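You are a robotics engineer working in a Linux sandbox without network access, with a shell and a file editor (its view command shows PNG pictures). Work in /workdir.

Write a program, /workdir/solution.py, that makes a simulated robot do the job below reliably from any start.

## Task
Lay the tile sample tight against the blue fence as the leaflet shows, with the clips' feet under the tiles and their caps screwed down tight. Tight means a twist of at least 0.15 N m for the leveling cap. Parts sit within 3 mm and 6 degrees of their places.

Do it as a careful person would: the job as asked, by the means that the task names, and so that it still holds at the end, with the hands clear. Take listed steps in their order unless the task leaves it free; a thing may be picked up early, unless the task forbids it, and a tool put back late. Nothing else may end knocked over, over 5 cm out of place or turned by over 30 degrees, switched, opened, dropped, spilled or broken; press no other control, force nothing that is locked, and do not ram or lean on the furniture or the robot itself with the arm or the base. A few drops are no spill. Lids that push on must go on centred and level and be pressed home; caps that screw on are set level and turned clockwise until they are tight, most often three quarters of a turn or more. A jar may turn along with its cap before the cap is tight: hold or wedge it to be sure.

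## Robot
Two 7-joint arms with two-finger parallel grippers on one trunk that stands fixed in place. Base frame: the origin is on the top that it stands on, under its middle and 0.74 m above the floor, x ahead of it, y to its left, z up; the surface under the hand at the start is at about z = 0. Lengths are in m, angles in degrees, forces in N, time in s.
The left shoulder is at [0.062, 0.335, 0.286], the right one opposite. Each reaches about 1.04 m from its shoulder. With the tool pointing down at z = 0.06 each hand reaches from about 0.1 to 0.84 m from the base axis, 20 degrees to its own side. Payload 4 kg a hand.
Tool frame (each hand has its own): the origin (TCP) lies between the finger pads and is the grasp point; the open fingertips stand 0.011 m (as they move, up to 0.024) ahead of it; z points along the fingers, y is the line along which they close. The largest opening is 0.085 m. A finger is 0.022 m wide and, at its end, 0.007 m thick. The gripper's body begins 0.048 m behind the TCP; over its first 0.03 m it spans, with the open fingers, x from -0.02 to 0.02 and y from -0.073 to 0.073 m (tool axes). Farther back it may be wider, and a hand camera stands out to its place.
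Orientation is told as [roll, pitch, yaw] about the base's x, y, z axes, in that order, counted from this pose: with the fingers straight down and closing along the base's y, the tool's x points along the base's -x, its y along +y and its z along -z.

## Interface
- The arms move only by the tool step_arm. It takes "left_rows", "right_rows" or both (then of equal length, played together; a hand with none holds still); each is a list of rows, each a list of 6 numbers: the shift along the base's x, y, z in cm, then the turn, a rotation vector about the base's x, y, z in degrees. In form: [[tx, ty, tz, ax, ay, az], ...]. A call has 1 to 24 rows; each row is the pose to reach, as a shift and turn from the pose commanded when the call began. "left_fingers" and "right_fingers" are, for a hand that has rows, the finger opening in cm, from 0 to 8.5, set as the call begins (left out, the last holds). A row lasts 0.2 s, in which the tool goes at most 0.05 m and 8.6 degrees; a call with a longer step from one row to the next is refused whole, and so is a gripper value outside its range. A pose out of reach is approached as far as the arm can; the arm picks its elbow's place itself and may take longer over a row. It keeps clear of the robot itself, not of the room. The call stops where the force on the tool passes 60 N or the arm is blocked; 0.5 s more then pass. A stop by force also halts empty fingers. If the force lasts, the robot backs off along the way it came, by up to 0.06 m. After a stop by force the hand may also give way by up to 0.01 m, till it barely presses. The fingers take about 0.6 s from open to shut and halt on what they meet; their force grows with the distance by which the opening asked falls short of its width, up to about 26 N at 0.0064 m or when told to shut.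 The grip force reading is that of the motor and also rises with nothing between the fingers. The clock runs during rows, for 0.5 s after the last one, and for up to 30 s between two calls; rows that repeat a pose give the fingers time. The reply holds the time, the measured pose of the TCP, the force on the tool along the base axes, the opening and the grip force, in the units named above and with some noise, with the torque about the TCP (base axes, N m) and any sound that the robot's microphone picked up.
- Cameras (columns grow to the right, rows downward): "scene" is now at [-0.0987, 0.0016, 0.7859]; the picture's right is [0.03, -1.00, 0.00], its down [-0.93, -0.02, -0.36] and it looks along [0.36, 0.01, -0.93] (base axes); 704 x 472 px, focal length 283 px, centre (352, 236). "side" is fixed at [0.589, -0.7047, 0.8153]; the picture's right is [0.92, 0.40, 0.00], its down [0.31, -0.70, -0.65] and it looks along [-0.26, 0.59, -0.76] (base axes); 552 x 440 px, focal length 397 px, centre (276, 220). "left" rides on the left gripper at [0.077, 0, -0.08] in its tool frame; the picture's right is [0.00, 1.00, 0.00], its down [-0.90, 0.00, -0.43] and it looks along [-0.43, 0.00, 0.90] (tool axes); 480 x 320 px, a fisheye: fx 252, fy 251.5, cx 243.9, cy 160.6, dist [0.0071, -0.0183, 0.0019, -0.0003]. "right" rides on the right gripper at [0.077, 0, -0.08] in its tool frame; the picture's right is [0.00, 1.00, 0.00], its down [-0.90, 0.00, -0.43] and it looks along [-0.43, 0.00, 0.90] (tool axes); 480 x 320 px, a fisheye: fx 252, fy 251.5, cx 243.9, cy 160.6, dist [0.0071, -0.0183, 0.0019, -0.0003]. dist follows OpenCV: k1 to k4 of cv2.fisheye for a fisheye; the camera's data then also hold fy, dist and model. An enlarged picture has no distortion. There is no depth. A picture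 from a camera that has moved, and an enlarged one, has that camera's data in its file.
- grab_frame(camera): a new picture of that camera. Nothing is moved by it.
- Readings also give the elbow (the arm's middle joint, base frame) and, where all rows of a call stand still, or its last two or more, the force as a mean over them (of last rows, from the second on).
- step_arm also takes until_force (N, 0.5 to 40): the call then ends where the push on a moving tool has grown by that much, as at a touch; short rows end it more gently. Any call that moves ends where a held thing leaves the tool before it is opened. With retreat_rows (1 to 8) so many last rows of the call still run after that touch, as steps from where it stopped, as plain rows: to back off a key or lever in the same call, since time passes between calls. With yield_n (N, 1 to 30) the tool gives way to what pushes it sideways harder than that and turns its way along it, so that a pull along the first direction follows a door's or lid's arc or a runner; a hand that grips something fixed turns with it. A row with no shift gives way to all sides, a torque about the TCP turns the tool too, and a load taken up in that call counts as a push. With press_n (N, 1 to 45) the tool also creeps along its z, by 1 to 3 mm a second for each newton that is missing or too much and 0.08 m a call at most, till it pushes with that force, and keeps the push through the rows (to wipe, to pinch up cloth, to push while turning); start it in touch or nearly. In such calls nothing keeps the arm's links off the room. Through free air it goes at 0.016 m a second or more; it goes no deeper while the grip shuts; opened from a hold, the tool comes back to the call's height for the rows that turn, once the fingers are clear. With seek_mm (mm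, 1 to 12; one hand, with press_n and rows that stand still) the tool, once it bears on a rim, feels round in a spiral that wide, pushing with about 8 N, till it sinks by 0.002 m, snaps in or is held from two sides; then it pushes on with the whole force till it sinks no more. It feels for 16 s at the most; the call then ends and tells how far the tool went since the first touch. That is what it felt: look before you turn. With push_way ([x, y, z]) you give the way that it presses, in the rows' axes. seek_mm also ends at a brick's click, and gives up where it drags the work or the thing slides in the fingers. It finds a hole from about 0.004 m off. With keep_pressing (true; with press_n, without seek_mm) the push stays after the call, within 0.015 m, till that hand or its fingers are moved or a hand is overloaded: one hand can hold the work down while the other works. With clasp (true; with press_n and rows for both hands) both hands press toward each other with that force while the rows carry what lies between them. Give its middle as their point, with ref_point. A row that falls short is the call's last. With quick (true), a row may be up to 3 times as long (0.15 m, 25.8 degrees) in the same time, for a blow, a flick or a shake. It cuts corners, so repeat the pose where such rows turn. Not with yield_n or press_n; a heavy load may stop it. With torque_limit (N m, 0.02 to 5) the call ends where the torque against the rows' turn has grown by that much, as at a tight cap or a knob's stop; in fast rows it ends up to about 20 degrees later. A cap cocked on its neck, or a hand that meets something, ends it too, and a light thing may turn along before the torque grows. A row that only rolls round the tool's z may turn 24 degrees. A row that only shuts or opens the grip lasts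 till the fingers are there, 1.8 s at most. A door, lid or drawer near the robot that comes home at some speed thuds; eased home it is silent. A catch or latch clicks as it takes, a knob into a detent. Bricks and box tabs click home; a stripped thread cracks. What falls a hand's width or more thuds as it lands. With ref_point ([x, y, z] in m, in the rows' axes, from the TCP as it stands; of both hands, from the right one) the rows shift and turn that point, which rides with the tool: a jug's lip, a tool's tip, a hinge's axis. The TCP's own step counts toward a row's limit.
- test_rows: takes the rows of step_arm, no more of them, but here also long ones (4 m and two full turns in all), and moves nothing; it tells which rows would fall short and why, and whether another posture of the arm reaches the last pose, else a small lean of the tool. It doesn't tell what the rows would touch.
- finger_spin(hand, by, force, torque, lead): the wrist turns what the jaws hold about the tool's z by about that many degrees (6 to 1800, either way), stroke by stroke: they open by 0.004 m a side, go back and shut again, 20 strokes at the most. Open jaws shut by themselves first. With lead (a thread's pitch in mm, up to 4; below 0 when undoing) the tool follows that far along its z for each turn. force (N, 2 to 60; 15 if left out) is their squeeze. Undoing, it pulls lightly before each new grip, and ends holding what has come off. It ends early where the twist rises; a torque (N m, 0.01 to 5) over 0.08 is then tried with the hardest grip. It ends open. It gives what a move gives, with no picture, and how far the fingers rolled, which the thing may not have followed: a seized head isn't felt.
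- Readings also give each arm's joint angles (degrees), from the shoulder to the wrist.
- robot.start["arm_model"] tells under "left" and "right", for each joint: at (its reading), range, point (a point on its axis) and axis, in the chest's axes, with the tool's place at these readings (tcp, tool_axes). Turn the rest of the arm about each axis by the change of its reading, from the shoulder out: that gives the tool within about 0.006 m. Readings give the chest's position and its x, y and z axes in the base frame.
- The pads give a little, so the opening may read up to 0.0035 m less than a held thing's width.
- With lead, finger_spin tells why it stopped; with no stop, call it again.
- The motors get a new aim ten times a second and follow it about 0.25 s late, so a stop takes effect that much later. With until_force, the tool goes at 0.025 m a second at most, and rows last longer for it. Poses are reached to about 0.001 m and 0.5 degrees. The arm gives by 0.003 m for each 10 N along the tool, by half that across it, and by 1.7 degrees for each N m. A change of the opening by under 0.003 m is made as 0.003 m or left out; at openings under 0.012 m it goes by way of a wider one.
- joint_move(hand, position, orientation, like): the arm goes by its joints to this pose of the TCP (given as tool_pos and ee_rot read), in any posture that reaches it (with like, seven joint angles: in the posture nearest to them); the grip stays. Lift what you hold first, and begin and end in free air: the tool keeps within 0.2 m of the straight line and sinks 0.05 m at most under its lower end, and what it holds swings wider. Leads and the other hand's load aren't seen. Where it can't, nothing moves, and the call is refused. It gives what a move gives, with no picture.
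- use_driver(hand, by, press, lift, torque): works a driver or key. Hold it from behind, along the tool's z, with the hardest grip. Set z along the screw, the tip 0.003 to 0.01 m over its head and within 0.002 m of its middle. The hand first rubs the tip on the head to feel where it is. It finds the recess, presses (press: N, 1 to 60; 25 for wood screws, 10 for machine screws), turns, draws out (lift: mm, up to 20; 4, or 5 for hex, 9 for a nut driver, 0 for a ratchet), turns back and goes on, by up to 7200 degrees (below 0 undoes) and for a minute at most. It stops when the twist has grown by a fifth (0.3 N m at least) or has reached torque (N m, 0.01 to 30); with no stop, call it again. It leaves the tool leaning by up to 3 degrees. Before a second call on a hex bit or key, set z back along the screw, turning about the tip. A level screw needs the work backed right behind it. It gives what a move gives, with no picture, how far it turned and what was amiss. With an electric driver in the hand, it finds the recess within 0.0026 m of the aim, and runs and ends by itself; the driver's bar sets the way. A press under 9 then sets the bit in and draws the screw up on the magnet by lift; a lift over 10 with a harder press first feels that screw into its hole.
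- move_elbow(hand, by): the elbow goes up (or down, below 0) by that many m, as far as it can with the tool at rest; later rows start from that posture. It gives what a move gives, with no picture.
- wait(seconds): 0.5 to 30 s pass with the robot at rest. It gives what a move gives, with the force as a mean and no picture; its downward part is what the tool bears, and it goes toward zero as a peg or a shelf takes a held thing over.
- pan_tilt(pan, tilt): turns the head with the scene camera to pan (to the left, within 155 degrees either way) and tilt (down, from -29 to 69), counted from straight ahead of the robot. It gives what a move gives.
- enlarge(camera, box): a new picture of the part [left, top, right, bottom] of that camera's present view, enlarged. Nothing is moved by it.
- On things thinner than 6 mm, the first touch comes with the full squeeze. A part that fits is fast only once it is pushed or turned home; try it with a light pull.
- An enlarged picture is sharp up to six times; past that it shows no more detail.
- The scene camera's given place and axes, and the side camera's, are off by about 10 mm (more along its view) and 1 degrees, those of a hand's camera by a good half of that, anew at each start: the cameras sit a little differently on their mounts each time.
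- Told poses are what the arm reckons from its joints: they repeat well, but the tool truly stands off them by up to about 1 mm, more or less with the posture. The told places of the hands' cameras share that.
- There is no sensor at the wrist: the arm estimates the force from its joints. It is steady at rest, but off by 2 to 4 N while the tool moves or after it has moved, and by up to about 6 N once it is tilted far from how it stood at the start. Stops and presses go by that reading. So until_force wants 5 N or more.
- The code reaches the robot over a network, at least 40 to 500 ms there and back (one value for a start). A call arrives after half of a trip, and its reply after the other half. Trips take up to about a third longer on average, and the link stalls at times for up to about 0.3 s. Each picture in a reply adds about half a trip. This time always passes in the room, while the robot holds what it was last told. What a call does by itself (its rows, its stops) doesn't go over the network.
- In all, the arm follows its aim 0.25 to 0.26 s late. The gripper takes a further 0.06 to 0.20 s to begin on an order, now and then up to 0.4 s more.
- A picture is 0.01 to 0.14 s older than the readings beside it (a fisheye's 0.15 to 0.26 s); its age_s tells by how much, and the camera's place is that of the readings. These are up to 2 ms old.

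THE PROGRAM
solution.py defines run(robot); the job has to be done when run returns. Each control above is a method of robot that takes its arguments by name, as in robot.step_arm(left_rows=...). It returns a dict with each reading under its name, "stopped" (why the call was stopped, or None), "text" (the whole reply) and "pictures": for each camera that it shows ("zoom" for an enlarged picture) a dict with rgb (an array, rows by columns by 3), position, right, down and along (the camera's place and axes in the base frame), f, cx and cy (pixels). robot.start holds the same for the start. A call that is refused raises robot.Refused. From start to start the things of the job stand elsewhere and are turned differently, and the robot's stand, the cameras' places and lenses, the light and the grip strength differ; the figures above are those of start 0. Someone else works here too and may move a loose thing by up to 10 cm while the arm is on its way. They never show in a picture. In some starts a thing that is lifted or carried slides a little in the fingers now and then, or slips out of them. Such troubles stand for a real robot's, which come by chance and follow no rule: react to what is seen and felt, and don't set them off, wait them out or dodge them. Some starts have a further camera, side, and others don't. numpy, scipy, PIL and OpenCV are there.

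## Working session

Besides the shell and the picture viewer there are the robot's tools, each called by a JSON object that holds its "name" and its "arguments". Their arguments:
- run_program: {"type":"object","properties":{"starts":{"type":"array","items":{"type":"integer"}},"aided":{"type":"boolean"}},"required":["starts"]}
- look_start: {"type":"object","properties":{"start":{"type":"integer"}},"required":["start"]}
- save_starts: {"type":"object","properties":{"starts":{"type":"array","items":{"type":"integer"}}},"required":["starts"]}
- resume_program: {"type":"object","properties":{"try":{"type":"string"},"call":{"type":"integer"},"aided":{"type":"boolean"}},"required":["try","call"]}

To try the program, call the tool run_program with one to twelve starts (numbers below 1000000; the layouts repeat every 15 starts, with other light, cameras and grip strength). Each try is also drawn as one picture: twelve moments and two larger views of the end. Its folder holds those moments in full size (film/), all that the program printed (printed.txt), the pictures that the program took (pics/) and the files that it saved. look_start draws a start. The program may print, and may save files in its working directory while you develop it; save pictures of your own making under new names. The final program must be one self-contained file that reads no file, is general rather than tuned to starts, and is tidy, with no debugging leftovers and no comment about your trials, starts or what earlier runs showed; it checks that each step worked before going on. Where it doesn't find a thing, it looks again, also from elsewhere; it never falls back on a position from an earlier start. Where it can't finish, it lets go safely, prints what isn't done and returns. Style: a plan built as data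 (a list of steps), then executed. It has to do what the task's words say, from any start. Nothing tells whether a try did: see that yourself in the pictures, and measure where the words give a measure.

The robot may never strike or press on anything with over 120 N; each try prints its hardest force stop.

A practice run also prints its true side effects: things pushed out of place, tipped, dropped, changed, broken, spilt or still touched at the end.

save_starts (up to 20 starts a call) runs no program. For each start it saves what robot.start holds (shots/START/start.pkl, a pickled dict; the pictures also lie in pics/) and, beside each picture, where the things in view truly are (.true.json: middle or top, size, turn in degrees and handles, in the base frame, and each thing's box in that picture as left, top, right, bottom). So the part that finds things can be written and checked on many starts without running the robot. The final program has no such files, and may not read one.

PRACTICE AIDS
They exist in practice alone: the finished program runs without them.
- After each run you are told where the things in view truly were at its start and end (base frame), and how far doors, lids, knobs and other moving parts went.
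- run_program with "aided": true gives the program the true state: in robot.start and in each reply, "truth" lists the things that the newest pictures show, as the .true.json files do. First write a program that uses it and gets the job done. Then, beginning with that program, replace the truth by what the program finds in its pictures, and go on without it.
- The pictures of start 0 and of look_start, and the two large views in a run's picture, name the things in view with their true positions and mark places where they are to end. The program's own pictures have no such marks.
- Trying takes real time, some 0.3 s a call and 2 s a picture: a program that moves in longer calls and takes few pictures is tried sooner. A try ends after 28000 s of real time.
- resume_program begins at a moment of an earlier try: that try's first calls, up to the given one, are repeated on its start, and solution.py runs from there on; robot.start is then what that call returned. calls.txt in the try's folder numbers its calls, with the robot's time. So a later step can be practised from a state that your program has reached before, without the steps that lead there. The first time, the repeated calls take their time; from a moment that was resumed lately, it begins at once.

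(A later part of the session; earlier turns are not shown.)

```bash
cd /workdir && cat src/50_bench.py
```

```text
# ---------------------------------------------------------------------------- the robot's bench

# A point of the board to look at, the tool's height and the angle of the last joint.
CALIBRATION_VIEWS = [*(((0.05, 0.08, 0), 0.22, roll) for roll in (-110, 0, 110)),
                     ((-0.01, 0.245, 0), 0.095, 110), ((0.014, 0.008, 0), 0.095, 110),
                     ((0.014, 0.008, 0), 0.095, -50), ((0.1775, -0.01, 0), 0.095, -110)]


@dataclass(frozen=True)
class Place:
    """Where a part belongs, in the board's frame."""
    kind: Kind
    x: float
    y: float
    z: float

    @property
    def pose(self):
        return shift(self.x, self.y, self.z)


def on_board(board, point, margin=0.0):
    return all(low - margin < value < high + margin for value, (low, high) in zip(apply(inv(board), point), BED))


class Bench:
    """What the robot knows of its table, and how it looks at it and gets about over it."""

    def __init__(self, robot):
        self.robot = robot
        self.arms = [Arm(robot, side) for side in SIDES]
        self.board = None
        self.leaflet = self.table = None        # in the board's frame
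        self.loose = []                         # the parts on the table
        self.laid = {}                          # place -> its part's pose in the board's frame

    # Getting about

    def outline_of_table(self):
        return apply(self.board, self.table)[:, :2]

    def obstacles(self, arm, without=()):
        board = self.board if arm.board is None else arm.board
        clouds = [part.cloud for part in self.loose if part not in without]
        clouds += [apply(board @ pose, place.kind.cloud) for place, pose in self.laid.items() if place not in without]
        return Obstacles(arm.side, board, board @ self.leaflet, self.outline_of_table(), clouds)

    def effort(self, arm, poses):
        """A measure of how far and how awkward each pose is for this arm."""
        poses = np.reshape(poses, (-1, 4, 4))
        posture = Posture(arm.side, poses)
        swap = any(not other.parked for other in self.arms if other is not arm)
        across = np.maximum(0, -SIDES[arm.side] * poses[:, 1, 3] - 0.08)
        return (posture.strain + np.linalg.norm(poses[:, :3, 3] - arm.pose[:3, 3], axis=1)
                + abs(posture.joints[:, 6] - arm.joints[6]) / 400 + 0.5 * swap + 5 * across)

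    def by_ease(self, options):
        """Sorts (drawback, arm, pose, ...) options, drops those out of reach, and leaves off the drawback."""
        costs = np.array([option[0] for option in options], float)
        for arm in self.arms:
            own = [i for i, option in enumerate(options) if option[1] is arm]
            if own:
                costs[own] += self.effort(arm, [options[i][2] for i in own])
        return [options[i][1:] for i in np.argsort(costs)[:np.isfinite(costs).sum()]]

    def route(self, arm, goal, gap):
        """A free path that the arm can follow, or None."""
        arm.mend_posture()
        paths = routes(self.obstacles(arm), arm.pose, goal, gap, arm.load)
        return next(filter(arm.can_follow, itertools.islice(paths, 6)), None)

    def travel(self, arm, goal, gap=None):
        """Takes a hand to a pose through free air, with the other one out of the way."""
        for other in self.arms:
            if other is not arm:
                self.park(other)
        if gap is not None and abs(gap - arm.gap) > 0.003:
            arm.rise()
        path = self.route(arm, goal, max(arm.gap, gap or 0))
        if path is None and not arm.parked:
            self.park(arm)
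            path = self.route(arm, goal, max(arm.gap, gap or 0))
        if path is None:
            raise Setback(f"the {arm.side} hand has no free way")
        arm.follow(path, gap)

    def park(self, arm):
        """Takes a hand out of the way of the other one and of the head's view."""
        if not arm.parked:
            goal = parking_pose(arm.side)
            path = self.route(arm, goal, arm.gap) if self.leaflet is not None else None
            if path:
                arm.follow(path)
            else:
                arm.withdraw(goal)
            if arm.is_twisted():
                arm.withdraw(goal)
            arm.parked = True

    # Looking

    def view_point(self, point, height, arms=None, yaws=range(0, 360, 20), roll=None):
        """Brings a hand's camera to where it has a good view of the point. Returns the arm."""
        options = []
        for arm in arms or self.arms:
            stands = list(itertools.product(yaws, (0.2, 0.45, -0.1), (0, 0.4, -0.4, 0.8, -0.8), (1, 1.5)))
            poses = [flat(*point[:2], height * up, yaw) @ shift(back * height, aside * height) @ DOWN
                     for yaw, back, aside, up in stands]
            rolls = Posture(arm.side, poses).joints[:, 6]
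            options += [(2 * abs(back - 0.2) + 2 * abs(aside) + up + (0 if roll is None else abs(r - roll) / 60), arm, pose)
                        for pose, r, (_, back, aside, up) in zip(poses, rolls, stands)]
        obstacles = functools.cache(self.obstacles)
        for arm, pose in self.by_ease(options):
            if obstacles(arm).room([pose], WIDE_OPEN) > 0.012:
                self.travel(arm, pose, WIDE_OPEN)
                return arm
        raise Setback("no hand can look there")

    def overview(self, pan=0):
        """A picture of the whole table from the head, set right by the board's screws."""
        for arm in self.arms:
            self.park(arm)
        self.robot.pan_tilt(pan=pan, tilt=68)
        view = View(self.robot.grab_frame(camera="scene")["pictures"]["scene"], np.eye(4))
        known = any(arm.board is not None for arm in self.arms)
        board = self.board if known else find_board(view)
        if board is None:
            raise Setback("the blue fence is not in sight")
        middle = apply(board, BOARD_MIDDLE)
        frame = view.frame(middle, 0.24 * view.focal[0] / np.linalg.norm(middle - view.origin))
        close = View(self.robot.enlarge(camera="scene", box=frame)["pictures"]["zoom"], np.eye(4))
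        close.set_table_colour(view.set_table_colour(table_colour([view], board)))
        screws = find_screws(close, board)
        if len(screws) < 3:
            raise Setback("the screws of the fence are not in sight")
        mount, self.board, _ = solve_mount([(close, screws)], board, view.origin, known)
        view.correct(mount)
        hull = find_table(view, self.board)
        self.table = apply(inv(self.board), np.c_[hull, np.zeros(len(hull))])
        self.leaflet = inv(self.board) @ find_leaflet(view, self.board)
        return view

    def calibrate(self, arm):
        """Learns how a hand's camera truly sits, and where the board is, from views of the screws."""
        board, views = self.board, []
        for spot, height, roll in CALIBRATION_VIEWS:
            self.view_point(apply(board, spot), height, [arm], roll=roll)
            views.append(arm.picture())
            if height > 0.15:
                arm.table_colour = table_colour(views, board)
            for view in views:
                view.set_table_colour(arm.table_colour)
            sightings = [(view, find_screws(view, board)) for view in views]
            if sum(len(found) for _, found in sightings) >= 6:
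                arm.mount, board, miss = solve_mount(sightings, self.board, arm.camera[:3, 3])
        if sum(bool(found) for _, found in sightings) < len(views) - 2 or miss > 0.001:
            raise Setback(f"the {arm.side} camera doesn't show the fence's screws well")
        self.board = arm.board = board

    def note_parts(self, view, middle, half):
        """Brings the list of loose parts up to date with a picture. Returns those that it shows."""
        view.hide([apply(self.board @ self.leaflet, LEAFLET_HULL)], grow=3)
        seen = []
        for found in find_parts(view, middle, half, self.loose):
            if on_board(self.board, found.middle) or within(self.outline_of_table(), found.middle) < 0:
                continue
            same = [part for part in self.loose if part.kind is found.kind and part not in seen
                    and apart(part.pose, found.pose) < 0.9 * min(part.kind.size[:2])]
            part = min(same, key=lambda p: apart(p.pose, found.pose), default=found)
            part.pose = found.pose @ turn(z=heading(part.pose) - heading(found.pose)
                                          - wrap(heading(part.pose) - heading(found.pose), part.kind.period))
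            seen.append(part)
        self.loose = seen + [part for part in self.loose if part not in seen and not is_gone(view, part)]
        return seen

    def look(self, arm, point, wide=False):
        return self.note_parts(arm.picture(point, 240) if wide else arm.picture(), point, 0.2)

    def search(self, kind):
        """Looks for one more part of this kind: from the head, then with the hands where it sees least."""
        known = list(self.loose)

        def enough():
            return any(part.kind is kind and part not in known for part in self.loose)

        view = self.overview()
        middle = apply(self.board, BOARD_MIDDLE)
        self.note_parts(view, middle, 0.7)
        spots = middle * [1, 1, 0] + filled((-0.6, 0.6), (-0.6, 0.6), (0, 0), 0.12)
        patch = filled((-0.06, 0.06), (-0.06, 0.06), (0, 0), 0.02)
        spots = [spot for spot in spots if within(self.outline_of_table(), spot) > 0.03
                 and not on_board(self.board, spot, 0.02) and apply(inv(self.board @ self.leaflet), spot)[0] > 0.03]
        hidden = [1 - view.read(view.likeness("table"), view.project(spot + patch)).mean() for spot in spots]
        for i in np.argsort(hidden)[::-1]:
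            if enough():
                return
            try:
                self.look(self.view_point(spots[i], 0.18), spots[i], wide=kind is CREAM)
            except Setback:
                continue
        if not enough():
            raise Trouble(f"no {kind.name} is to be found where a hand can take it")

    def measure(self, place, view, arm, model=None, freedoms=ON_A_LEVEL):
        """Updates a laid part's pose from a picture. False if it doesn't show there."""
        model = model or place.kind
        result = fit([view], model, arm.board @ self.laid[place], freedoms, doubt=0.005)
        if result.good:
            self.laid[place] = inv(arm.board) @ result.pose
        return result.good
```

```bash
cd /workdir && cat src/60_handling.py
```

```text
# --------------------------------------------------------------------------- taking and carrying

THREAD_START = 0.035        # the height of a cap's underside where its thread takes
PITCH = 0.0025
STROKE = 230.0              # one turn of the wrist on a cap
STAND_OFF = 0.006           # fingers that are to push a tile come down this far from it
PUSHING_GAPS = (WIDE_OPEN, 0.020)       # for a tile's long side and for its end
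CLIP_RUN = 0.024            # a clip is set down this far out from its place


@dataclass(eq=False)
class Grip:
    """A way to hold a part that stands upright."""
    pose: np.ndarray        # of the tool, in the part's frame
    opening: float
    drawback: float
    tilt: float


def grip_pose(kind, yaw, tilt, offset=0.0):
    """The tool's pose that brings the pads onto the part, leaning about the line of closing."""
    tip, pose = fingertip(kind.width), turn(y=tilt) @ DOWN
    pad = apply(pose, filled((-0.011, 0.011), (0, 0), (tip - 0.037, tip), 0.002))
    z = max(kind.grip_height - pad[:, 2].mean(), kind.collar - pad[:, 2].min())
    touching = pad[pad[:, 2] + z < kind.size[2]]
    return turn(z=yaw) @ shift(offset - touching[:, 0].mean(), 0, z) @ pose


def grips_on(kind):
    tilts = (0, 12, -12, 24, -24, 34, -34, 44, -44)
    if kind.is_tile:
        ways = itertools.product((90, -90), tilts, (0, 0.015, -0.015, 0.03, -0.03), (0, 0.009))
    else:
        ways = itertools.product(range(0, 360, 15), tilts, [0], (0, 0.009))
    return [Grip(grip_pose(kind, yaw, tilt, offset), kind.opening - narrower,
                 (tilt / 25) ** 2 + abs(tilt) / 40 + 30 * abs(offset) + 50 * narrower
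                 + 0.4 * abs(np.sin(np.radians(yaw))) * (kind is CLIP), tilt)
            for yaw, tilt, offset, narrower in ways]


GRIPS = {kind: grips_on(kind) for kind in KINDS}


def pushing_poses(gap):
    """Tool poses that touch a tile's edge with the fingers' sides, each with its drawback.

    Their frame lies under the middle of that edge, with x pointing away from the tile."""
    tip = fingertip(gap)
    for yaw, tilt in itertools.product((0, 180), (0, 12, -12, 24, -24, 34, -34)):
        pose = turn(z=yaw) @ turn(y=tilt) @ DOWN
        pad = apply(pose, filled((-0.011, 0.011), (0, 0), (tip - 0.037, tip), 0.001))
        z = 0.003 - pad[:, 2].min()
        yield shift(-pad[pad[:, 2] + z <= GREEN.size[2], 0].min(), 0, z) @ pose, (tilt / 20) ** 2 + abs(tilt) / 30


def letting_go(kind):
    """The opening that lets a part go."""
    return kind.width + (0.007 if kind.is_tile else 0.011)


def landings(place):
    """Where a part may be set down on its way to its place, as (pose on the board, drawback) pairs."""
    if place.kind is CAP:
        return [(flat(place.x, place.y, THREAD_START, yaw), 0.0) for yaw in range(0, 360, 15)]
    offsets = [(CLIP_RUN, 0.0)] if place.kind is CLIP else [(x, 0.004) for x in (0.016, 0.023, 0.030, 0.036)]
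    return [(shift(x, y) @ place.pose @ turn(z=yaw), 5 * x) for x, y in offsets for yaw in (0, 180)]


def circling(pose, axis, angle, step=22.0, sink=0.0):
    """The poses that turn the tool round the plumb line through a point."""
    n = int(np.ceil(abs(angle) / (step if lean(pose) < 1.0 else min(step, 8.0))))
    return [shift(*axis[:2], -sink * i / n) @ turn(z=angle * i / n) @ shift(*-axis[:2]) @ pose for i in range(1, n + 1)]


def stroke_strain(side, poses):
    """How far each pose is from having the wrist wound up for a clockwise stroke."""
    return abs(Posture(side, poses).joints[:, 6] + SIDES[side] * STROKE / 2) / 20


@dataclass
class Grasp:
    arm: Arm
    part: Part
    grip: Grip
    direct: bool            # whether the part can go to its place in this grip

    @property
    def pose(self):
        return self.part.pose @ self.grip.pose

    @property
    def way_out(self):
        return -self.pose[:3, 2]

    def above(self, height):
        return raised(self.pose, height, self.grip.opening, way=self.way_out)


class Handler(Bench):
    """Takes parts from the table and carries them."""

    def landing_costs(self, arm, place, grips):
        """For each tool pose on the part (rows), the cost of each landing (columns)."""
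        poses, drawbacks = zip(*landings(place))
        tools = arm.board @ np.array(poses)[None] @ np.array(grips)[:, None]
        costs = Posture(arm.side, tools).strain + (stroke_strain(arm.side, tools) if place.kind is CAP else 0)
        return costs.reshape(len(grips), -1) + drawbacks

    def landing(self, arm, place, grip):
        """The part's best free landing in this grip, or None."""
        costs = self.landing_costs(arm, place, [grip])[0]
        obstacles, gap = self.obstacles(arm), letting_go(place.kind)
        for i in np.argsort(costs)[:min(8, np.isfinite(costs).sum())]:
            pose = arm.board @ landings(place)[i][0]
            if place.kind is CAP:
                free = self.can_screw(arm, place, pose @ grip)
            else:
                run = shift(*(arm.board @ place.pose - pose)[:3, 3] * (place.kind is CLIP))
                free = obstacles.can_descend(pose @ grip, gap) and obstacles.room([run @ pose @ grip], gap) >= 0
            if free:
                return pose
        return None

    def can_screw(self, arm, place, pose):
        """Whether the hand can come down on a cap in this pose and make a whole stroke from it."""
        obstacles, gap = self.obstacles(arm, [place, Place(CLIP, place.x, place.y, BED_TOP)]), letting_go(CAP)
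        path = circling(pose, apply(arm.board, place.pose[:3, 3]), -STROKE)
        return Posture(arm.side, path).is_smooth() and obstacles.can_descend(pose, gap) and obstacles.room(path, gap) >= 0

    def choose(self, place):
        """The easiest way to take one of the loose parts that fit this place, or None."""
        grips, options = GRIPS[place.kind], []
        poses, drawbacks = np.array([g.pose for g in grips]), np.array([g.drawback for g in grips])
        upright = np.array([abs(g.tilt) <= (12 if place.kind is CAP else 24) for g in grips])
        for arm in self.arms:
            onward = np.where(upright, self.landing_costs(arm, place, poses).min(1), np.inf)
            for part in (p for p in self.loose if p.kind is place.kind):
                costs = self.effort(arm, part.pose @ poses) + drawbacks
                options += [(cost, Grasp(arm, part, grip, direct))
                            for direct, extra in ((True, onward), (False, 3.5))
                            for cost, grip in zip(costs + extra, grips) if np.isfinite(cost)]
        obstacles = functools.cache(lambda arm, part: self.obstacles(arm, [part]))
        can_land = functools.cache(lambda arm, grip: self.landing(arm, place, grip.pose) is not None)
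        for _, grasp in sorted(options, key=lambda option: option[0]):
            if (obstacles(grasp.arm, grasp.part).can_descend(grasp.pose, grasp.grip.opening, grasp.way_out)
                    and (not grasp.direct or can_land(grasp.arm, grasp.grip))):
                return grasp
        return None

    def shove(self, arm, pose, gap, way, distance):
        """Comes down beside a tile, pushes it along `way` with the fingers' sides, and backs off."""
        self.travel(arm, shift(z=0.012) @ pose, gap)
        if arm.lower(arm.pose[2, 3] - pose[2, 3]) > 0.003:
            raise Setback("the fingers came down on a tile")
        arm.bear(way * (distance - way @ (arm.pose - pose)[:3, 3]), 0.004, until_force=20)
        arm.bear(way * -0.005, 0.005)

    def rakes(self, part):
        """Yields the free ways to push a loose tile to where a hand can take it."""
        kind, options = part.kind, []
        for yaw, distance in itertools.product((0, 90, 180, 270), (0.04, 0.08, 0.12)):
            edge = part.pose @ turn(z=yaw) @ shift(kind.size[yaw // 90 % 2] / 2 + STAND_OFF)
            gap, way = PUSHING_GAPS[yaw // 90 % 2], -edge[:3, 0]
            ends = shift(*way * distance) @ part.pose @ np.array([g.pose for g in GRIPS[kind] if g.drawback < 0.01])
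            after = min(Posture(arm.side, ends).strain.min() for arm in self.arms)
            options += [(after + 3 * distance + drawback, arm, edge @ pose, gap, way, distance, ends)
                        for arm in self.arms for pose, drawback in pushing_poses(gap)]
        obstacles = functools.cache(lambda arm: self.obstacles(arm, [part]))
        for arm, pose, gap, way, distance, ends in self.by_ease(options):
            path = straight(pose, shift(*way * (distance + STAND_OFF)) @ pose, 0.015)
            swept = np.vstack([part.cloud + way * d for d in spread(0.01, distance, 0.01)])
            if (obstacles(arm).tree.query(swept)[0].min() > 0.008 and within(self.outline_of_table(), swept).min() > 0
                    and not any(on_board(self.board, point) for point in swept[::5])
                    and obstacles(arm).can_descend(pose, gap) and Posture(arm.side, path).is_smooth()
                    and obstacles(arm).room(path, gap) >= 0
                    and any(obstacles(other).can_descend(end, kind.opening) for other in self.arms for end in ends)):
                yield arm, pose, gap, way, distance

    def rake(self, part):
        """Pushes a tile that no hand can take to where one can. False if there is no way to."""
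        for confirmed in (False, True):
            arm, pose, gap, way, distance = next(self.rakes(part), [None] * 5) if part.kind.is_tile else [None] * 5
            if arm is None:
                return confirmed
            if not confirmed:
                self.travel(arm, raised(pose, HOVER + 0.02, gap, way=-pose[:3, 2]), gap)
                if part not in self.look(arm, part.middle, wide=True):
                    self.loose = [other for other in self.loose if other is not part]
                    return True
        self.shove(arm, pose, gap, way, distance + STAND_OFF)
        part.pose = shift(*way * distance) @ part.pose
        arm.rise()
        return True

    def approach(self, place):
        """Brings a hand over a part for this place, and returns the grasp that its camera confirms."""
        seen, looker = [], None
        for _ in range(10):
            grasp = self.choose(place)
            if grasp is None:
                if not any(self.rake(part) for part in list(self.loose) if part.kind is place.kind):
                    self.search(place.kind)
                continue
            arm, part, hover = grasp.arm, grasp.part, grasp.above(HOVER)
            if (arm is looker and part in seen and apart(arm.pose, hover) < 0.03
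                    and np.linalg.norm(turn_vector(hover @ inv(arm.pose))) < 35):
                return grasp
            self.travel(arm, hover, grasp.grip.opening)
            seen, looker = self.look(arm, part.middle, wide=part.kind is CREAM), arm
            if part not in seen:
                seen = self.look(self.view_point(part.middle, 0.19, [arm]), part.middle, wide=part.kind is CREAM)
                if part not in seen and part in self.loose:
                    self.loose.remove(part)
        raise Setback(f"no {place.kind.name} stays in sight")

    def take(self, grasp):
        arm, part, kind = grasp.arm, grasp.part, grasp.part.kind
        hover, clear = grasp.above(HOVER), kind.size[2] + 0.006
        arm.way_out = grasp.way_out
        arm.follow(straight(arm.pose, hover) + straight(hover, grasp.above(clear), 0.02), grasp.grip.opening)
        result = fit([arm.close_view(part)], kind, part.pose, doubt=0.004)
        if result.agreement < 0.6 or apart(result.pose, part.pose) > 0.005:
            raise Setback(f"the {kind.name} is no longer where it was")
        if kind is not CAP:
            part.pose = result.pose
        else:
            part.pose = placed(part.pose, result.pose[:3, 3])
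        if apart(arm.pose, grasp.above(clear)) > 0.001:
            arm.settle(grasp.above(clear))
        if arm.lower(arm.pose[2, 3] - grasp.pose[2, 3]) > 0.003:
            raise Setback(f"the fingers met something beside the {kind.name}")
        grip = inv(part.pose) @ arm.pose
        arm.fingers(0)
        if abs(arm.gap - kind.width) > 0.003:
            raise Setback(f"the fingers didn't close on the {kind.name}")
        arm.load = Load(kind, placed(grip, grip[:3, 3] - grip[:3, 1] * (grip[:3, 1] @ grip[:3, 3])))
        self.loose.remove(part)
        arm.rise()

    def fetch(self, place):
        """Takes a part in a grip that can bring it to this place. Returns the arm and the landing."""
        for _ in range(3):
            grasp = self.approach(place)
            self.take(grasp)
            landing = self.landing(grasp.arm, place, grasp.arm.load.grip) if grasp.direct else None
            if landing is not None:
                return grasp.arm, landing
            self.put_aside(grasp.arm, place)
        raise Setback(f"no grip brings the {place.kind.name} to its place")

    def carry(self, arm, pose, aside=0.0):
        """Carries the load to above a pose and measures how it lies in the hand. Returns the picture."""
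        load = arm.load
        hover = raised(pose @ load.grip, CRUISE, arm.gap, load)
        self.travel(arm, shift(*-aside * hover[:3, 0] * [1, 1, 0]) @ hover)
        held = Part(load.kind, arm.pose @ inv(load.grip))
        view = arm.close_view(held)
        x, y, z = view.carrier[:3, :3].T

        def fitted(slide, pitch, spin):
            freedoms = [np.r_[slide * x, 0, 0, 0], np.r_[0.0015 * y, 0, 0, 0], np.r_[slide * z / 2, 0, 0, 0],
                        np.r_[0, 0, 0, pitch * y], np.r_[0, 0, 0, spin * held.pose[:3, 2] * (load.kind is CLIP)]]
            return fit([view], load.kind, held.pose, np.array(freedoms), doubt=0.003 + slide)

        firm, slid = fitted(0.0006, 0.3, 2.0), fitted(0.006, 8.0, 8.0)
        result = slid if slid.agreement > firm.agreement + 0.15 else firm
        if result.agreement < 0.6:
            raise Askew(f"the {load.kind.name} lies askew in the hand")
        load.grip = inv(result.pose) @ view.carrier
        if load.kind is CAP and lean(load.grip) < 2.5:
            load.grip = turn(*-tipping(load.grip @ DOWN)) @ load.grip
        return view

    def set_down(self, arm, pose, clearance):
        """Lowers the load to a pose from `clearance` above it. Returns how much higher it came to rest."""
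        arm.settle(shift(z=clearance) @ pose @ arm.load.grip)
        return arm.lower(clearance + 0.001) - 0.001

    def free_spot(self, arm, place):
        """A pose on the table for the load, from which a plain grip takes it to its place."""
        kind, grip = arm.load.kind, arm.load.grip
        points = np.array([p for p in filled((0.08, 0.60), (-0.52, 0.52), (0, 0), 0.04)
                           if within(self.outline_of_table(), p) > 0.04 + kind.size[1] / 2
                           and not on_board(self.board, p, 0.03)])
        spots = np.array([flat(*p, yaw) for p in points for yaw in range(0, 360, 30)])
        plain = [g for g in GRIPS[kind] if g.drawback < 0.01][::12 if kind is CAP else 1]
        takers = [(other, g) for other in self.arms for g in plain if self.landing(other, place, g.pose) is not None]
        onward = np.array([Posture(other.side, spots @ g.pose).strain + 0.3 * (other is not arm) for other, g in takers])
        costs = self.effort(arm, spots @ grip) + onward.min(0, initial=9.0)
        obstacles = {other: self.obstacles(other) for other in self.arms}
        for i in np.argsort(costs)[:np.isfinite(costs).sum()]:
            cloud = apply(spots[i], kind.cloud)
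            if (obstacles[arm].tree.query(cloud)[0].min() > 0.025
                    and not any(on_board(self.board, p, 0.015) for p in apply(spots[i], corners(kind.bounds)))
                    and obstacles[arm].can_descend(spots[i] @ grip, kind.opening)
                    and (not takers or any(obstacles[other].can_descend(spots[i] @ g.pose, g.opening + 0.01)
                                           for other, g in takers))):
                return spots[i]
        raise Trouble(f"there is no free spot for the {kind.name}")

    def put_aside(self, arm, place):
        """Sets the load down on a free spot of the table."""
        kind = arm.load.kind
        spot = self.free_spot(arm, place)
        with contextlib.suppress(Askew):
            self.carry(arm, spot)
        self.set_down(arm, spot, 0.015)
        arm.release(kind.opening)
        self.loose.append(Part(kind, spot))
        arm.rise()
```

```bash
cd /workdir && cat src/70_job.py src/80_run.py dev/wrap.py
```

```text
# -------------------------------------------------------------------------------------- the job

OVERSHOOT = (0.002, 0.003)  # how far a push aims past a tile's place, along x and y
SEATED = 0.001              # a tile counts as tight against its neighbours within this
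TOLERANCE = 0.0025
TIGHT = 0.22                # N m


class Job(Handler):
    """The steps of the job. Each of them may be tried again after a setback."""

    def survey(self):
        for pan in (0, 25, -25):
            with contextlib.suppress(Setback):
                self.overview(pan)
                break
        else:
            raise Trouble("the board is not to be found")
        for arm in self.arms:
            if arm.board is None:
                self.calibrate(arm)
        self.note_parts(self.overview(pan), apply(self.board, BOARD_MIDDLE), 0.7)

    # Tiles

    def tiles(self):
        return [place for place in self.laid if place.kind.is_tile]

    def misfit(self, place):
        """How far a laid part's farthest corner is out from its place, along x and along y."""
        ends = corners(place.kind.bounds)[:, :2] * place.kind.is_tile
        pose = self.laid[place]
        straight_on = pose @ turn(z=wrap(heading(pose), 180) - heading(pose))
        ends = np.c_[ends, np.zeros(len(ends))]
        return (apply(straight_on, ends) - apply(place.pose, ends))[:, :2].max(0)

    def lay_tile(self, place):
        if place not in self.laid:
            arm, landing = self.fetch(place)
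            self.carry(arm, landing)
            if not self.obstacles(arm).can_descend(landing @ arm.load.grip, arm.gap):
                raise Askew(f"the {place.kind.name} has slid too far in the hand")
            if self.set_down(arm, landing, 0.014) > 0.004:
                raise Setback(f"the {place.kind.name} came to rest on something")
            arm.release(letting_go(place.kind))
            self.laid[place] = inv(arm.board) @ landing
            arm.rise()
        else:
            self.inspect_tiles([place])
        self.seat([place])

    def push(self, place, axis):
        """Pushes a laid tile toward the back fence (axis 0) or the side fence (axis 1)."""
        now, gap = self.laid[place], PUSHING_GAPS[axis]
        edge = now[:3, 3].copy()
        edge[axis] = apply(now, corners(place.kind.bounds))[:, axis].max() + STAND_OFF
        distance = edge[axis] - place.pose[axis, 3] - place.kind.size[axis] / 2 + OVERSHOOT[axis]
        options = [(drawback, arm, arm.board @ flat(*edge, 90 * axis) @ pose)
                   for arm in self.arms for pose, drawback in pushing_poses(gap)]
        obstacles = functools.cache(lambda arm: self.obstacles(arm, [place]))
        for arm, pose in self.by_ease(options):
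            way = -arm.board[:3, axis]
            if all(obstacles(arm).can_descend(shift(*way * d) @ pose, gap) for d in (0, distance - OVERSHOOT[axis])):
                self.shove(arm, pose, gap, way, distance)
                self.laid[place] = placed(turn(z=heading(now) - wrap(heading(now), 180)),
                                          np.where(np.arange(3) == axis, place.pose[:3, 3], now[:3, 3]))
                return
        raise Setback(f"no hand can push the {place.kind.name}")

    def inspect_tiles(self, places):
        middle = np.mean([self.laid[place][:3, 3] for place in places], axis=0)
        height = 0.10 if len(places) == 1 else 0.15
        for attempt in range(3):
            arm = self.view_point(apply(self.board, middle), height + 0.03 * attempt,
                                  yaws=heading(self.board) + np.array([0, 180]))
            view = arm.picture()
            view.hide([apply(arm.board @ pose, place.kind.pieces[-1][::3]) for place, pose in self.laid.items()
                       if not place.kind.is_tile], grow=4)
            places = [place for place in places if not self.measure(place, view, arm)]
            if not places:
                return
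        raise Setback(f"the {places[0].kind.name} doesn't show where it was laid")

    def seat(self, places):
        """Pushes tiles into the fence's corner till they lie tight. Their poses must be up to date."""
        for attempt in range(4):
            limit = SEATED + 0.0003 * attempt
            last_row = [tile for tile in self.tiles() if tile.x == max(t.x for t in self.tiles())]
            out = [place for place in places if self.misfit(place)[0] > limit]
            pushes = [(tile, 0) for tile in last_row if tile in out or any(p not in last_row for p in out)]
            for row in sorted({place.x for place in places if self.misfit(place)[1] > limit}):
                pushes.append((max((tile for tile in self.tiles() if tile.x == row), key=lambda t: t.y), 1))
            if not pushes:
                return
            for tile, axis in pushes:
                self.push(tile, axis)
            self.inspect_tiles(places)
        if any(self.misfit(place).max() > TOLERANCE for place in places):
            raise Setback("the tiles don't come to lie tight against the fence")

    def true_up(self):
        self.inspect_tiles(self.tiles())
        self.seat(self.tiles())

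    # Clips

    def set_clip(self, place):
        arm, landing = self.fetch(place)
        self.carry(arm, landing)
        for offset in (0, 0.0009, -0.0009, 0.0018, -0.0018):
            pose = shift(*arm.board[:3, 1] * offset) @ landing
            if self.set_down(arm, pose, 0.007 if offset else 0.016) < (RIB_TOP - BED_TOP) / 2:
                break
            arm.bear([0, 0, 0.004], 0.004)
        else:
            raise Setback("the clip's foot doesn't drop into its channel")
        arm.bear([0, 0, 0.0005])
        grip = inv(pose) @ arm.aim
        arm.release(letting_go(CLIP))       # so that it stands flat
        self.laid[place] = shift(CLIP_RUN) @ place.pose
        for _ in range(3):
            arm.fingers(0)
            arm.bear(arm.board[:3, 0] * (0.0004 - self.misfit(place)[0]), 0.003, until_force=15)
            arm.fingers(letting_go(CLIP))
            arm.rise()
            self.laid[place] = place.pose
            view = arm.close_view(Part(CLIP, arm.board @ place.pose))
            if not self.measure(place, view, arm, HALF_CLIP, np.diag([0.008, 0.002, 0, 0, 0, 2])):
                raise Trouble("the clip doesn't stand in its channel")
            if self.misfit(place)[0] < 0.002:
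                return
            tool = placed(pose, apply(arm.board, self.laid[place][:3, 3])) @ grip
            arm.settle(shift(z=0.032) @ tool)
            arm.lower(0.032)
        raise Trouble("the clip's foot doesn't go under the tile")

    # Caps

    def put_on_cap(self, place):
        clip = Place(CLIP, place.x, place.y, BED_TOP)
        arm, landing = self.fetch(place)
        for _ in range(3):
            view = self.carry(arm, landing, aside=0.03)
            if not self.measure(clip, view, arm, STEM, ON_A_LEVEL[:2] / 5):
                raise Setback("the clip's stem doesn't show")
            landing = placed(landing, [*apply(arm.board, self.laid[clip][:3, 3])[:2], THREAD_START])
            clearance = BED_TOP + CLIP.size[2] + 0.004 - THREAD_START
            arm.glide(raised(landing @ arm.load.grip, CRUISE, arm.gap, arm.load))
            if self.set_down(arm, landing, clearance) < 0.005:
                break
            arm.rise()
        else:
            raise Setback("the cap doesn't go over the stem")
        axis, grip_height = landing[:3, 3], (landing @ arm.load.grip)[2, 3] - THREAD_START
        self.laid[place] = inv(arm.board) @ landing
        arm.load = None
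        arm.play([arm.aim] * 4, arm.aim, press_n=5)
        top = arm.pose[2, 3]
        for stroke in range(10):
            start = arm.aim
            if top - start[2, 3] < PITCH and stroke < 5:
                arm.play(circling(start, axis, -STROKE), start, press_n=5)
            elif top - start[2, 3] < PITCH:
                raise Trouble("the cap's thread doesn't take")
            else:
                arm.play(circling(start, axis, -STROKE, sink=PITCH * STROKE / 360), start)
            arm.fingers(letting_go(CAP))
            height = THREAD_START - (top - arm.pose[2, 3])
            self.laid[place] = placed(self.laid[place], [*self.laid[place][:2, 3], height])
            if height < TILE_TOP + 0.0028:
                break
            arm.follow(circling(arm.pose, axis, STROKE))
            arm.fingers(0)
        arm.rise()

    def tighten(self, place):
        self.true_up()
        options = []
        for arm in self.arms:
            poses = [arm.board @ self.laid[place] @ grip_pose(CAP, yaw, 0) for yaw in range(0, 360, 10)]
            options += [(strain, arm, pose) for pose, strain in zip(poses, stroke_strain(arm.side, poses))]
        arm, pose = next((o for o in self.by_ease(options) if self.can_screw(o[0], place, o[1])), (None, None))
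        if arm is None:
            raise Trouble("no hand can turn the cap")
        self.travel(arm, raised(pose, HOVER, letting_go(CAP)), letting_go(CAP))
        grip = inv(arm.board @ self.laid[place]) @ pose
        view = arm.close_view(Part(CAP, arm.board @ self.laid[place]))
        if not self.measure(place, view, arm, CAP, np.diag([0.003, 0.003, 0.001, 0, 0, 0])[:3]):
            raise Setback("the cap doesn't show on its stem")
        pose = arm.board @ self.laid[place] @ grip
        axis = apply(arm.board, self.laid[place][:3, 3])
        arm.settle(shift(z=0.026) @ pose)
        if arm.lower(0.026) > 0.003:
            raise Setback("the fingers came down on the cap")
        for _ in range(8):
            arm.fingers(0)
            start = arm.aim
            path = circling(start, axis, -STROKE, 5.0, PITCH * STROKE / 360)
            if arm.play(path, start, torque_limit=TIGHT):
                print("   torque stop", round(wrap(heading(arm.pose) - heading(start))), arm.twist)
                for i in range(3):
                    arm.play(circling(arm.aim, axis, -2.0), arm.aim)
                    print("     more", arm.twist)
                break
            arm.fingers(letting_go(CAP))
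            arm.follow(circling(arm.pose, axis, STROKE))
        else:
            raise Trouble("the cap doesn't get tight")
        arm.fingers(letting_go(CAP))
        print("     open", arm.twist)
        self.laid[place] = placed(self.laid[place], [*self.laid[place][:2, 3], TILE_TOP])
        arm.rise()

    def finish(self):
        self.true_up()
        for arm in self.arms:
            self.park(arm)

    # Setbacks

    def recover(self, place):
        """Leaves both hands empty and off the work."""
        for arm in self.arms:
            if arm.load and arm.gap < arm.load.kind.width - 0.006:
                arm.load = None
            if arm.load:
                arm.rise()
                self.put_aside(arm, place)
            elif not arm.parked:
                arm.aim = arm.pose
                arm.fingers(min(0.085, arm.gap + 0.01))
                arm.rise()


@dataclass
class Step:
    text: str
    action: object
    place: Place = None


ROWS, JOINTS, CHANNELS = (0.025, 0.077, 0.129), (0.051, 0.103), (0.0625, 0.1875)
CAPS = [Place(CAP, x, y, TILE_TOP) for x in JOINTS for y in CHANNELS]
PLAN = [
    Step("look over the table", Job.survey),
    *(Step("lay a green tile against the fence", Job.lay_tile, Place(GREEN, ROWS[0], y, RIB_TOP)) for y in CHANNELS),
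    *(Step("slide a clip under the first row", Job.set_clip, Place(CLIP, JOINTS[0], y, BED_TOP)) for y in CHANNELS),
    Step("lay the cream tile", Job.lay_tile, Place(CREAM, ROWS[1], 0.125, RIB_TOP)),
    *(Step("slide a clip under the cream tile", Job.set_clip, Place(CLIP, JOINTS[1], y, BED_TOP)) for y in CHANNELS),
    *(Step("lay a green tile in the last row", Job.lay_tile, Place(GREEN, ROWS[2], y, RIB_TOP)) for y in CHANNELS),
    *(Step("put on a cap and run it down", Job.put_on_cap, place) for place in CAPS),
    *(Step("screw a cap tight", Job.tighten, place) for place in CAPS),
    Step("check the sample and clear the hands", Job.finish),
]


def carry_out(job, step, tries=5):
    """Does a step, trying again after each setback."""
    for _ in range(tries):
        try:
            return step.action(job, *[step.place] * (step.place is not None))
        except Setback as setback:
            print(f"{step.text}: {setback}")
            job.recover(step.place)
    raise Trouble("it went wrong too often")


def run(robot):
    job = Job(robot)
    for number, step in enumerate(PLAN):
        try:
            carry_out(job, step)
        except (Trouble, Setback, robot.Refused) as trouble:
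            print(f"Could not {step.text}: {trouble}.")
            print("Not done: " + "; ".join(left.text for left in PLAN[number:]) + ".")
            return
    print("The sample is laid and its caps are tight.")


# ======================= development wrapper =======================
import pickle, copyreg, traceback, time, io
RESUME = None
STOP_AT = None
_KN = {'short green floor tile': 'green tile', 'long cream floor tile': 'cream tile', 'leveling clip': 'clip', 'leveling cap': 'cap'}
def _kind(i): return (*KINDS, STEM, HALF_CLIP)[i]
copyreg.pickle(Kind, lambda k: (_kind, ([x is k for x in (*KINDS, STEM, HALF_CLIP)].index(True),)))
class _Log:
    views = []; fits = []; truth = None; f = None; calls = 0; t = 0
def _where():
    return '>'.join(f.name for f in traceback.extract_stack() if f.name not in ('run', 'call', '_where', '<module>', 'carry_out', 'play', '<lambda>', 'main', '_fit', '<genexpr>', '_init') and 'solution' in f.filename)
def _tr(*a):
    _Log.f.write(' '.join(str(x) for x in a) + '\n'); _Log.f.flush()
class Spy:
    def __init__(s, robot): s.robot = robot; s.start = robot.start; s.Refused = robot.Refused
    def __getattr__(s, name):
        def call(**kw):
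            try: r = getattr(s.robot, name)(**kw)
            except s.Refused as e:
                _tr('REFUSED', name, _where(), e); raise
            _Log.calls += 1; _Log.t = r.get('time_s', _Log.t)
            if r.get('truth'): _Log.truth = r['truth']
            h = 'left' if 'left_rows' in kw or kw.get('hand') == 'left' else 'right'
            o = {k: v for k, v in kw.items() if not k.endswith('_rows')}
            if name == 'test_rows':
                if 'every row' not in r['text']: _tr(_Log.calls, name, h, _where(), r['text'][:300].replace('\n', ' '))
            elif h + '_tool_pos' in r and name != 'pan_tilt':
                _tr(_Log.calls, f'{_Log.t:.0f}s', h[0].upper(), _where(), len(kw.get(h + '_rows', [])), o or '', r[h + '_tool_pos'], r[h + '_ee_rot'], 'F', r[h + '_force'], 'Tz', r[h + '_torque'][2], 'g', r[h + '_finger_gap'], 'q', np.round(r[h + '_joint angles']).astype(int).tolist(), r['stopped'] or '', [l for l in r['text'].split('\n') if 'sound' in l.lower() or 'thud' in l or 'click' in l or 'crack' in l] or '')
            else: _tr(_Log.calls, name, _where(), o)
            return r
        return call
_init0 = View.__init__
def _init(self, picture, *a):
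    _init0(self, picture, *a); self.call = _Log.calls
    if picture is not getattr(_Log, 'lens', None) and not any(picture is x for x in _Log.lenses):
        _Log.views.append(dict(call=_Log.calls, where=_where(), view=self, truth=_Log.truth, png=cv2.imencode('.png', picture['rgb'])[1]))
View.__init__ = _init
_fit0 = fit
def fit(views, kind, pose, *a, **k):
    r = _fit0(views, kind, pose, *a, **k); w = _where()
    if 'find_parts' not in w or r.good:
        _Log.fits.append((views[0].call, (*KINDS, STEM, HALF_CLIP).index(kind), pose, r.pose, r.agreement, r.in_sight, a, k))
    if 'find_parts' not in w:
        m = apply(r.pose, kind.middle); e = ''
        T = [t for t in (_Log.truth or []) if _KN.get(t['name']) == kind.name]
        if T:
            t = min(T, key=lambda t: np.linalg.norm(t['centre'] - m)); e = f"err {np.round((m - t['centre']) * 1000, 1).tolist()} yaw {wrap(heading(r.pose) - t['yaw'] - 90, 180):.1f} tilt {lean(r.pose):.1f}/{t['tilt']}"
        _tr('    fit', kind.name, f'agree {r.agreement:.2f} sight {r.in_sight:.2f} moved', np.round((m - apply(pose, kind.middle)) * 1000, 1).tolist(), np.round(turn_vector(r.pose @ inv(pose)), 1).tolist(), e)
    return r
def _flush():
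    for e in _Log.views:
        if not isinstance(e['view'], dict):
            v = e['view']; e['view'] = {k: x for k, x in v.__dict__.items() if k not in ('rgb', 'maps', 'clear')}; e['clear'] = cv2.imencode('.png', v.clear.astype(np.uint8))[1]
    pickle.dump((_Log.views, _Log.fits), open('log.pkl', 'wb'))
class _P(pickle.Pickler):
    def persistent_id(s, o):
        if isinstance(o, Spy): return 'robot'
        if isinstance(o, Kind): return str((*KINDS, STEM, HALF_CLIP).index(o))
        if isinstance(o, type) and o.__name__ in globals() and globals()[o.__name__] is o and o.__module__ == Kind.__module__: return 'class ' + o.__name__
_carry0 = carry_out
def carry_out(job, step, *a, **k):
    n = PLAN_ALL.index(step) if step in PLAN_ALL else -1
    n = next(i for i, s in enumerate(PLAN_ALL) if s is step)
    if n == STOP_AT: raise Trouble('stop')
    with open(f'state_{n}.pkl', 'wb') as f: _P(f).dump((_Log.calls, dict(job.__dict__, laid=[((p.kind, p.x, p.y, p.z), v) for p, v in job.laid.items()])))
    _tr(f'===== step {n} {step.text} call {_Log.calls} t {_Log.t:.0f} real {time.time() - _Log.t0:.0f}')
    try: return _carry0(job, step, *a, **k)
    finally:
        _tr('   laid', [(p.kind.name[:2], np.round(((v - p.pose)[:3, 3]) * 1000, 1).tolist(), round(wrap(heading(v), p.kind.period), 1)) for p, v in job.laid.items()][-(13 if n > 9 else 2):], 'loose', [(p.kind.name[:2], np.round(p.pose[:2, 3], 3).tolist()) for p in job.loose])
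        if n == 0: _tr('   boards', [(np.round(a.board[:2, 3], 4).tolist(), round(heading(a.board), 2), np.round(a.mount[:3, 3], 4).tolist(), np.round(turn_vector(a.mount), 2).tolist(), a.table_colour.tolist()) for a in job.arms if a.board is not None])
_print = print
def print(*a):
    _print(f'[{_Log.calls}]', *a); _tr('PRINT', *a)
PLAN_ALL = PLAN
_run0 = run
_job0 = Job.__init__
def run(robot):
    global PLAN
    _Log.f = open('trace.txt', 'w'); _Log.t0 = time.time(); spy = Spy(robot); _Log.lenses = list(robot.start.get('pictures', {}).values())
    if RESUME:
        class U(pickle.Unpickler):
            def persistent_load(s, i): return spy if i == 'robot' else globals()[i[6:]] if i.startswith('class') else (*KINDS, STEM, HALF_CLIP)[int(i)]
        _Log.calls, d = U(open(f'/workdir/runs/{RESUME[0]}/state_{RESUME[1]}.pkl', 'rb')).load()
        d['laid'] = {Place(*k): v for k, v in d['laid']}; _Log.lenses += [a.lens for a in d['arms']]
        Job.__init__ = lambda job, r: job.__dict__.update(d); PLAN = PLAN_ALL[RESUME[1]:]
    try: _run0(spy)
    except Exception: print(traceback.format_exc())
    finally:
        _flush(); _print('calls', _Log.calls, 'sim', _Log.t, 'real', round(time.time() - _Log.t0))
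```

View /workdir/start0/pics/000_scene.png

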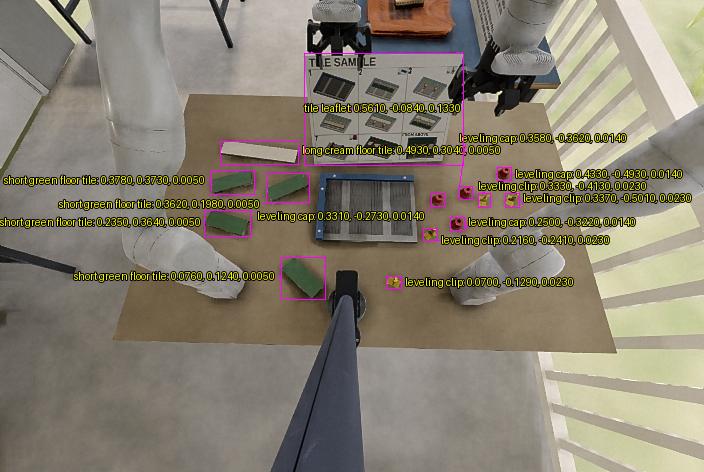

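```bash
cd /workdir && ls runs runs/018_start0 && grep -n "=====\|fit\|PRINT\|laid\|REFUSED\|boards" runs/018_start0/trace.txt | cut -c1-260 && cat dev/show.py dev/lib.py dev/sub.py
```

```text
runs:
002_start0
003_start0
004_start0
005_start0
006_start0
007_start0
008_start0
009_start0
010_start0
011_start0
012_start0
013_start0
014_start0
015_start0
016_start0
017_start0
018_start0

runs/018_start0:
calls.txt
film
film.png
log.pkl
pics
printed.txt
solution.py
state_0.pkl
state_1.pkl
state_2.pkl
state_3.pkl
trace.txt
1:===== step 0 look over the table call 0 t 0 real 0
49:   laid [] loose [('gr', [0.076, 0.122]), ('gr', [0.235, 0.362]), ('gr', [0.376, 0.371]), ('gr', [0.361, 0.195]), ('cr', [0.491, 0.302]), ('cl', [0.338, -0.501]), ('cl', [0.333, -0.413]), ('cl', [0.216, -0.241]), ('cl', [0.071, -0.131]), ('ca', [0.434, -0.4
50:   boards [([0.3876, 0.0739], np.float64(-179.81), [0.0035, 0.0016, -0.0098], [-0.18, 0.0, -0.1], [125.59375, 116.6611328125, 97.5625]), ([0.3881, 0.0737], np.float64(-179.91), [-0.0022, 0.005, 0.0031], [-0.1, -0.3, 0.46], [127.65234375, 115.205078125, 91.6
51:===== step 1 lay a green tile against the fence call 65 t 104 real 93
56:    fit green tile agree 0.97 sight 1.00 moved [0.0, -0.5, 0.0] [0.0, 0.0, 0.1] err [-0.2, -1.1, -0.0] yaw -0.0 tilt 0.0/0
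65:    fit green tile agree 0.93 sight 0.59 moved [0.0, -2.0, -1.6] [-0.3, -0.0, 0.0] err [-0.2, 0.0, -1.1] yaw 0.3 tilt 0.3/1
83:    fit green tile agree 1.00 sight 1.00 moved [0.0, -0.4, 0.0] [0.0, 0.0, 0.1] err [-0.2, -2.0, 0.5] yaw 0.3 tilt 0.0/0
84:   laid [('gr', [-0.0, 0.4, 0.0], np.float64(0.1))] loose [('gr', [0.236, 0.363]), ('cr', [0.492, 0.307]), ('gr', [0.076, 0.122]), ('gr', [0.361, 0.195]), ('cl', [0.338, -0.501]), ('cl', [0.333, -0.413]), ('cl', [0.216, -0.241]), ('cl', [0.071, -0.131]), ('
85:===== step 2 lay a green tile against the fence call 99 t 160 real 137
90:    fit green tile agree 0.83 sight 1.00 moved [-0.4, 0.7, 0.0] [0.0, 0.0, 0.2] err [-0.4, -1.9, 0.0] yaw 0.1 tilt 0.0/0
100:    fit green tile agree 0.97 sight 0.57 moved [-0.1, 1.0, -0.2] [1.6, 0.0, -0.0] err [-0.2, 0.2, -0.4] yaw 0.3 tilt 1.4/0
118:    fit green tile agree 1.00 sight 1.00 moved [-0.3, 0.1, 0.0] [0.0, 0.0, 0.3] err [-0.1, -1.5, 0.5] yaw 0.5 tilt 0.0/0
119:   laid [('gr', [-0.0, 0.4, 0.0], np.float64(0.1)), ('gr', [0.3, -0.1, 0.0], np.float64(0.3))] loose [('cr', [0.491, 0.302]), ('gr', [0.236, 0.363]), ('gr', [0.076, 0.122]), ('cl', [0.338, -0.501]), ('cl', [0.333, -0.413]), ('cl', [0.216, -0.241]), ('cl', 
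120:===== step 3 slide a clip under the first row call 134 t 208 real 175
125:    fit clip agree 0.97 sight 1.00 moved [-0.2, 0.4, 0.0] [0.0, 0.0, -1.2] err [-0.4, -0.6, 0.0] yaw 0.4 tilt 0.0/0
132:    fit clip agree 0.62 sight 0.51 moved [-2.5, -0.7, -0.7] [0.0, -0.3, -5.6] err [-2.2, -0.2, -1.3] yaw -5.3 tilt 0.5/0
171:    fit clip agree 0.50 sight 1.00 moved [-3.4, -1.3, 0.0] [0.0, 0.0, 3.2] err [0.4, -2.1, -0.0] yaw 4.4 tilt 0.0/0
172:   laid [('gr', [0.3, -0.1, 0.0], np.float64(0.3)), ('cl', [0.0, 0.0, 0.0], np.float64(0.0))] loose [('cl', [0.216, -0.241]), ('cr', [0.491, 0.302]), ('gr', [0.236, 0.363]), ('gr', [0.076, 0.122]), ('cl', [0.338, -0.501]), ('cl', [0.333, -0.413]), ('ca', [
173:PRINT Could not slide a clip under the first row: the clip's foot didn't go under the tile.
174:PRINT Not done: slide a clip under the first row; slide a clip under the first row; lay the cream tile; slide a clip under the cream tile; slide a clip under the cream tile; lay a green tile in the last row; lay a green tile in the last row; put on a cap a
from lib import *
def load(run):
    run=glob.glob(f'/workdir/runs/{int(run):03d}_*')[0] if str(run).isdigit() else run
    V,F=pickle.load(open(run+'/log.pkl','rb')); out={}
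    for e in V:
        v=View.__new__(View); v.__dict__.update(e['view']); v.rgb=cv2.imdecode(e['png'],1).astype(np.float32); v.clear=cv2.imdecode(e['clear'],0).astype(np.float32); v.maps={}
        v.where=e['where']; v.truth=e['truth']; v.fits=[f for f in F if f[0]==e['call']]; out[e['call']]=v
    return out
KS=(*KINDS, STEM, HALF_CLIP)
def render(v,k=1,init=True):
    im=big(v,k); m=cv2.resize(v.clear,None,fx=k,fy=k)<.5; im[m]=(im[m]*.6+[40,0,0]).astype(np.uint8)
    for f in v.fits:
        if init: draw(im,v,KS[f[1]],f[2],(255,255,0),k)
        draw(im,v,KS[f[1]],f[3],k=k)
    return im
if __name__=='__main__':
    V=load(sys.argv[1])
    if len(sys.argv)<3:
        print([(c,v.where.split('>')[-3:-1]) for c,v in V.items()]); sys.exit()
    sel=eval(sys.argv[2]) if sys.argv[2][0] in '[r(' else [c for c,v in V.items() if sys.argv[2] in v.where]
    mont([lab(render(V[c]),c) for c in sel if c in V],'v/a.png',int(sys.argv[3]) if len(sys.argv)>3 else 3,int(sys.argv[4]) if len(sys.argv)>4 else None)
import sys,glob,pickle,json,numpy as np,cv2
sys.path.insert(0,'/workdir/dev')
from mont import mont,lab
from truth import truth
src=''.join(open(f).read() for f in sorted(glob.glob('/workdir/src/[0-8]*.py')))
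import os,tempfile; _d=tempfile.mkdtemp(); open(_d+'/sol.py','w').write(src); sys.path.insert(0,_d)
from sol import *
def tool(r,h):
    T=shift(*r[h+'_tool_pos']); T[:3,:3]=Rotation.from_euler('xyz',r[h+'_ee_rot'],degrees=True).as_matrix(); return T@DOWN
def draw(im,view,kind,pose,col=(255,0,255),k=1):
    p,_=outline(view,kind.pieces,pose,.004 if kind.is_tile else .002)
    for q in (view.project(apply(pose,p))+.5)*k-.5: cv2.circle(im,(int(np.clip(q[0],-99,9999)*8),int(np.clip(q[1],-99,9999)*8)),6,col,-1,cv2.LINE_AA,3)
def big(view,k=1): return cv2.resize(view.rgb.astype(np.uint8)[:,:,::-1].copy(),None,fx=k,fy=k,interpolation=cv2.INTER_CUBIC)
def mk(e,m=None):
    h=e['cam']; T=tool(e['r'],h); g=e['r'][h+'_finger_gap']; v=View(e['pic'],T)
    if m: v.correct(m[0]); v.table_colour=m[2]
    v.hide([apply(T,corners(b)) for b in hand_boxes(g)[:BOXES_IN_SIGHT]])
    return v
def sub(p,*pairs):
    p='/workdir/'+p
    s=open(p).read()
    for a,b in pairs:
        assert s.count(a)==1,(p,a,s.count(a))
        s=s.replace(a,b)
    open(p,'w').write(s)
def between(p,a,b,new):
    p='/workdir/'+p
    s=open(p).read(); assert s.count(a)==1,(a,s.count(a)); i=s.index(a); j=s.index(b,i) if b else len(s)
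    open(p,'w').write(s[:i]+new+s[j:])
```

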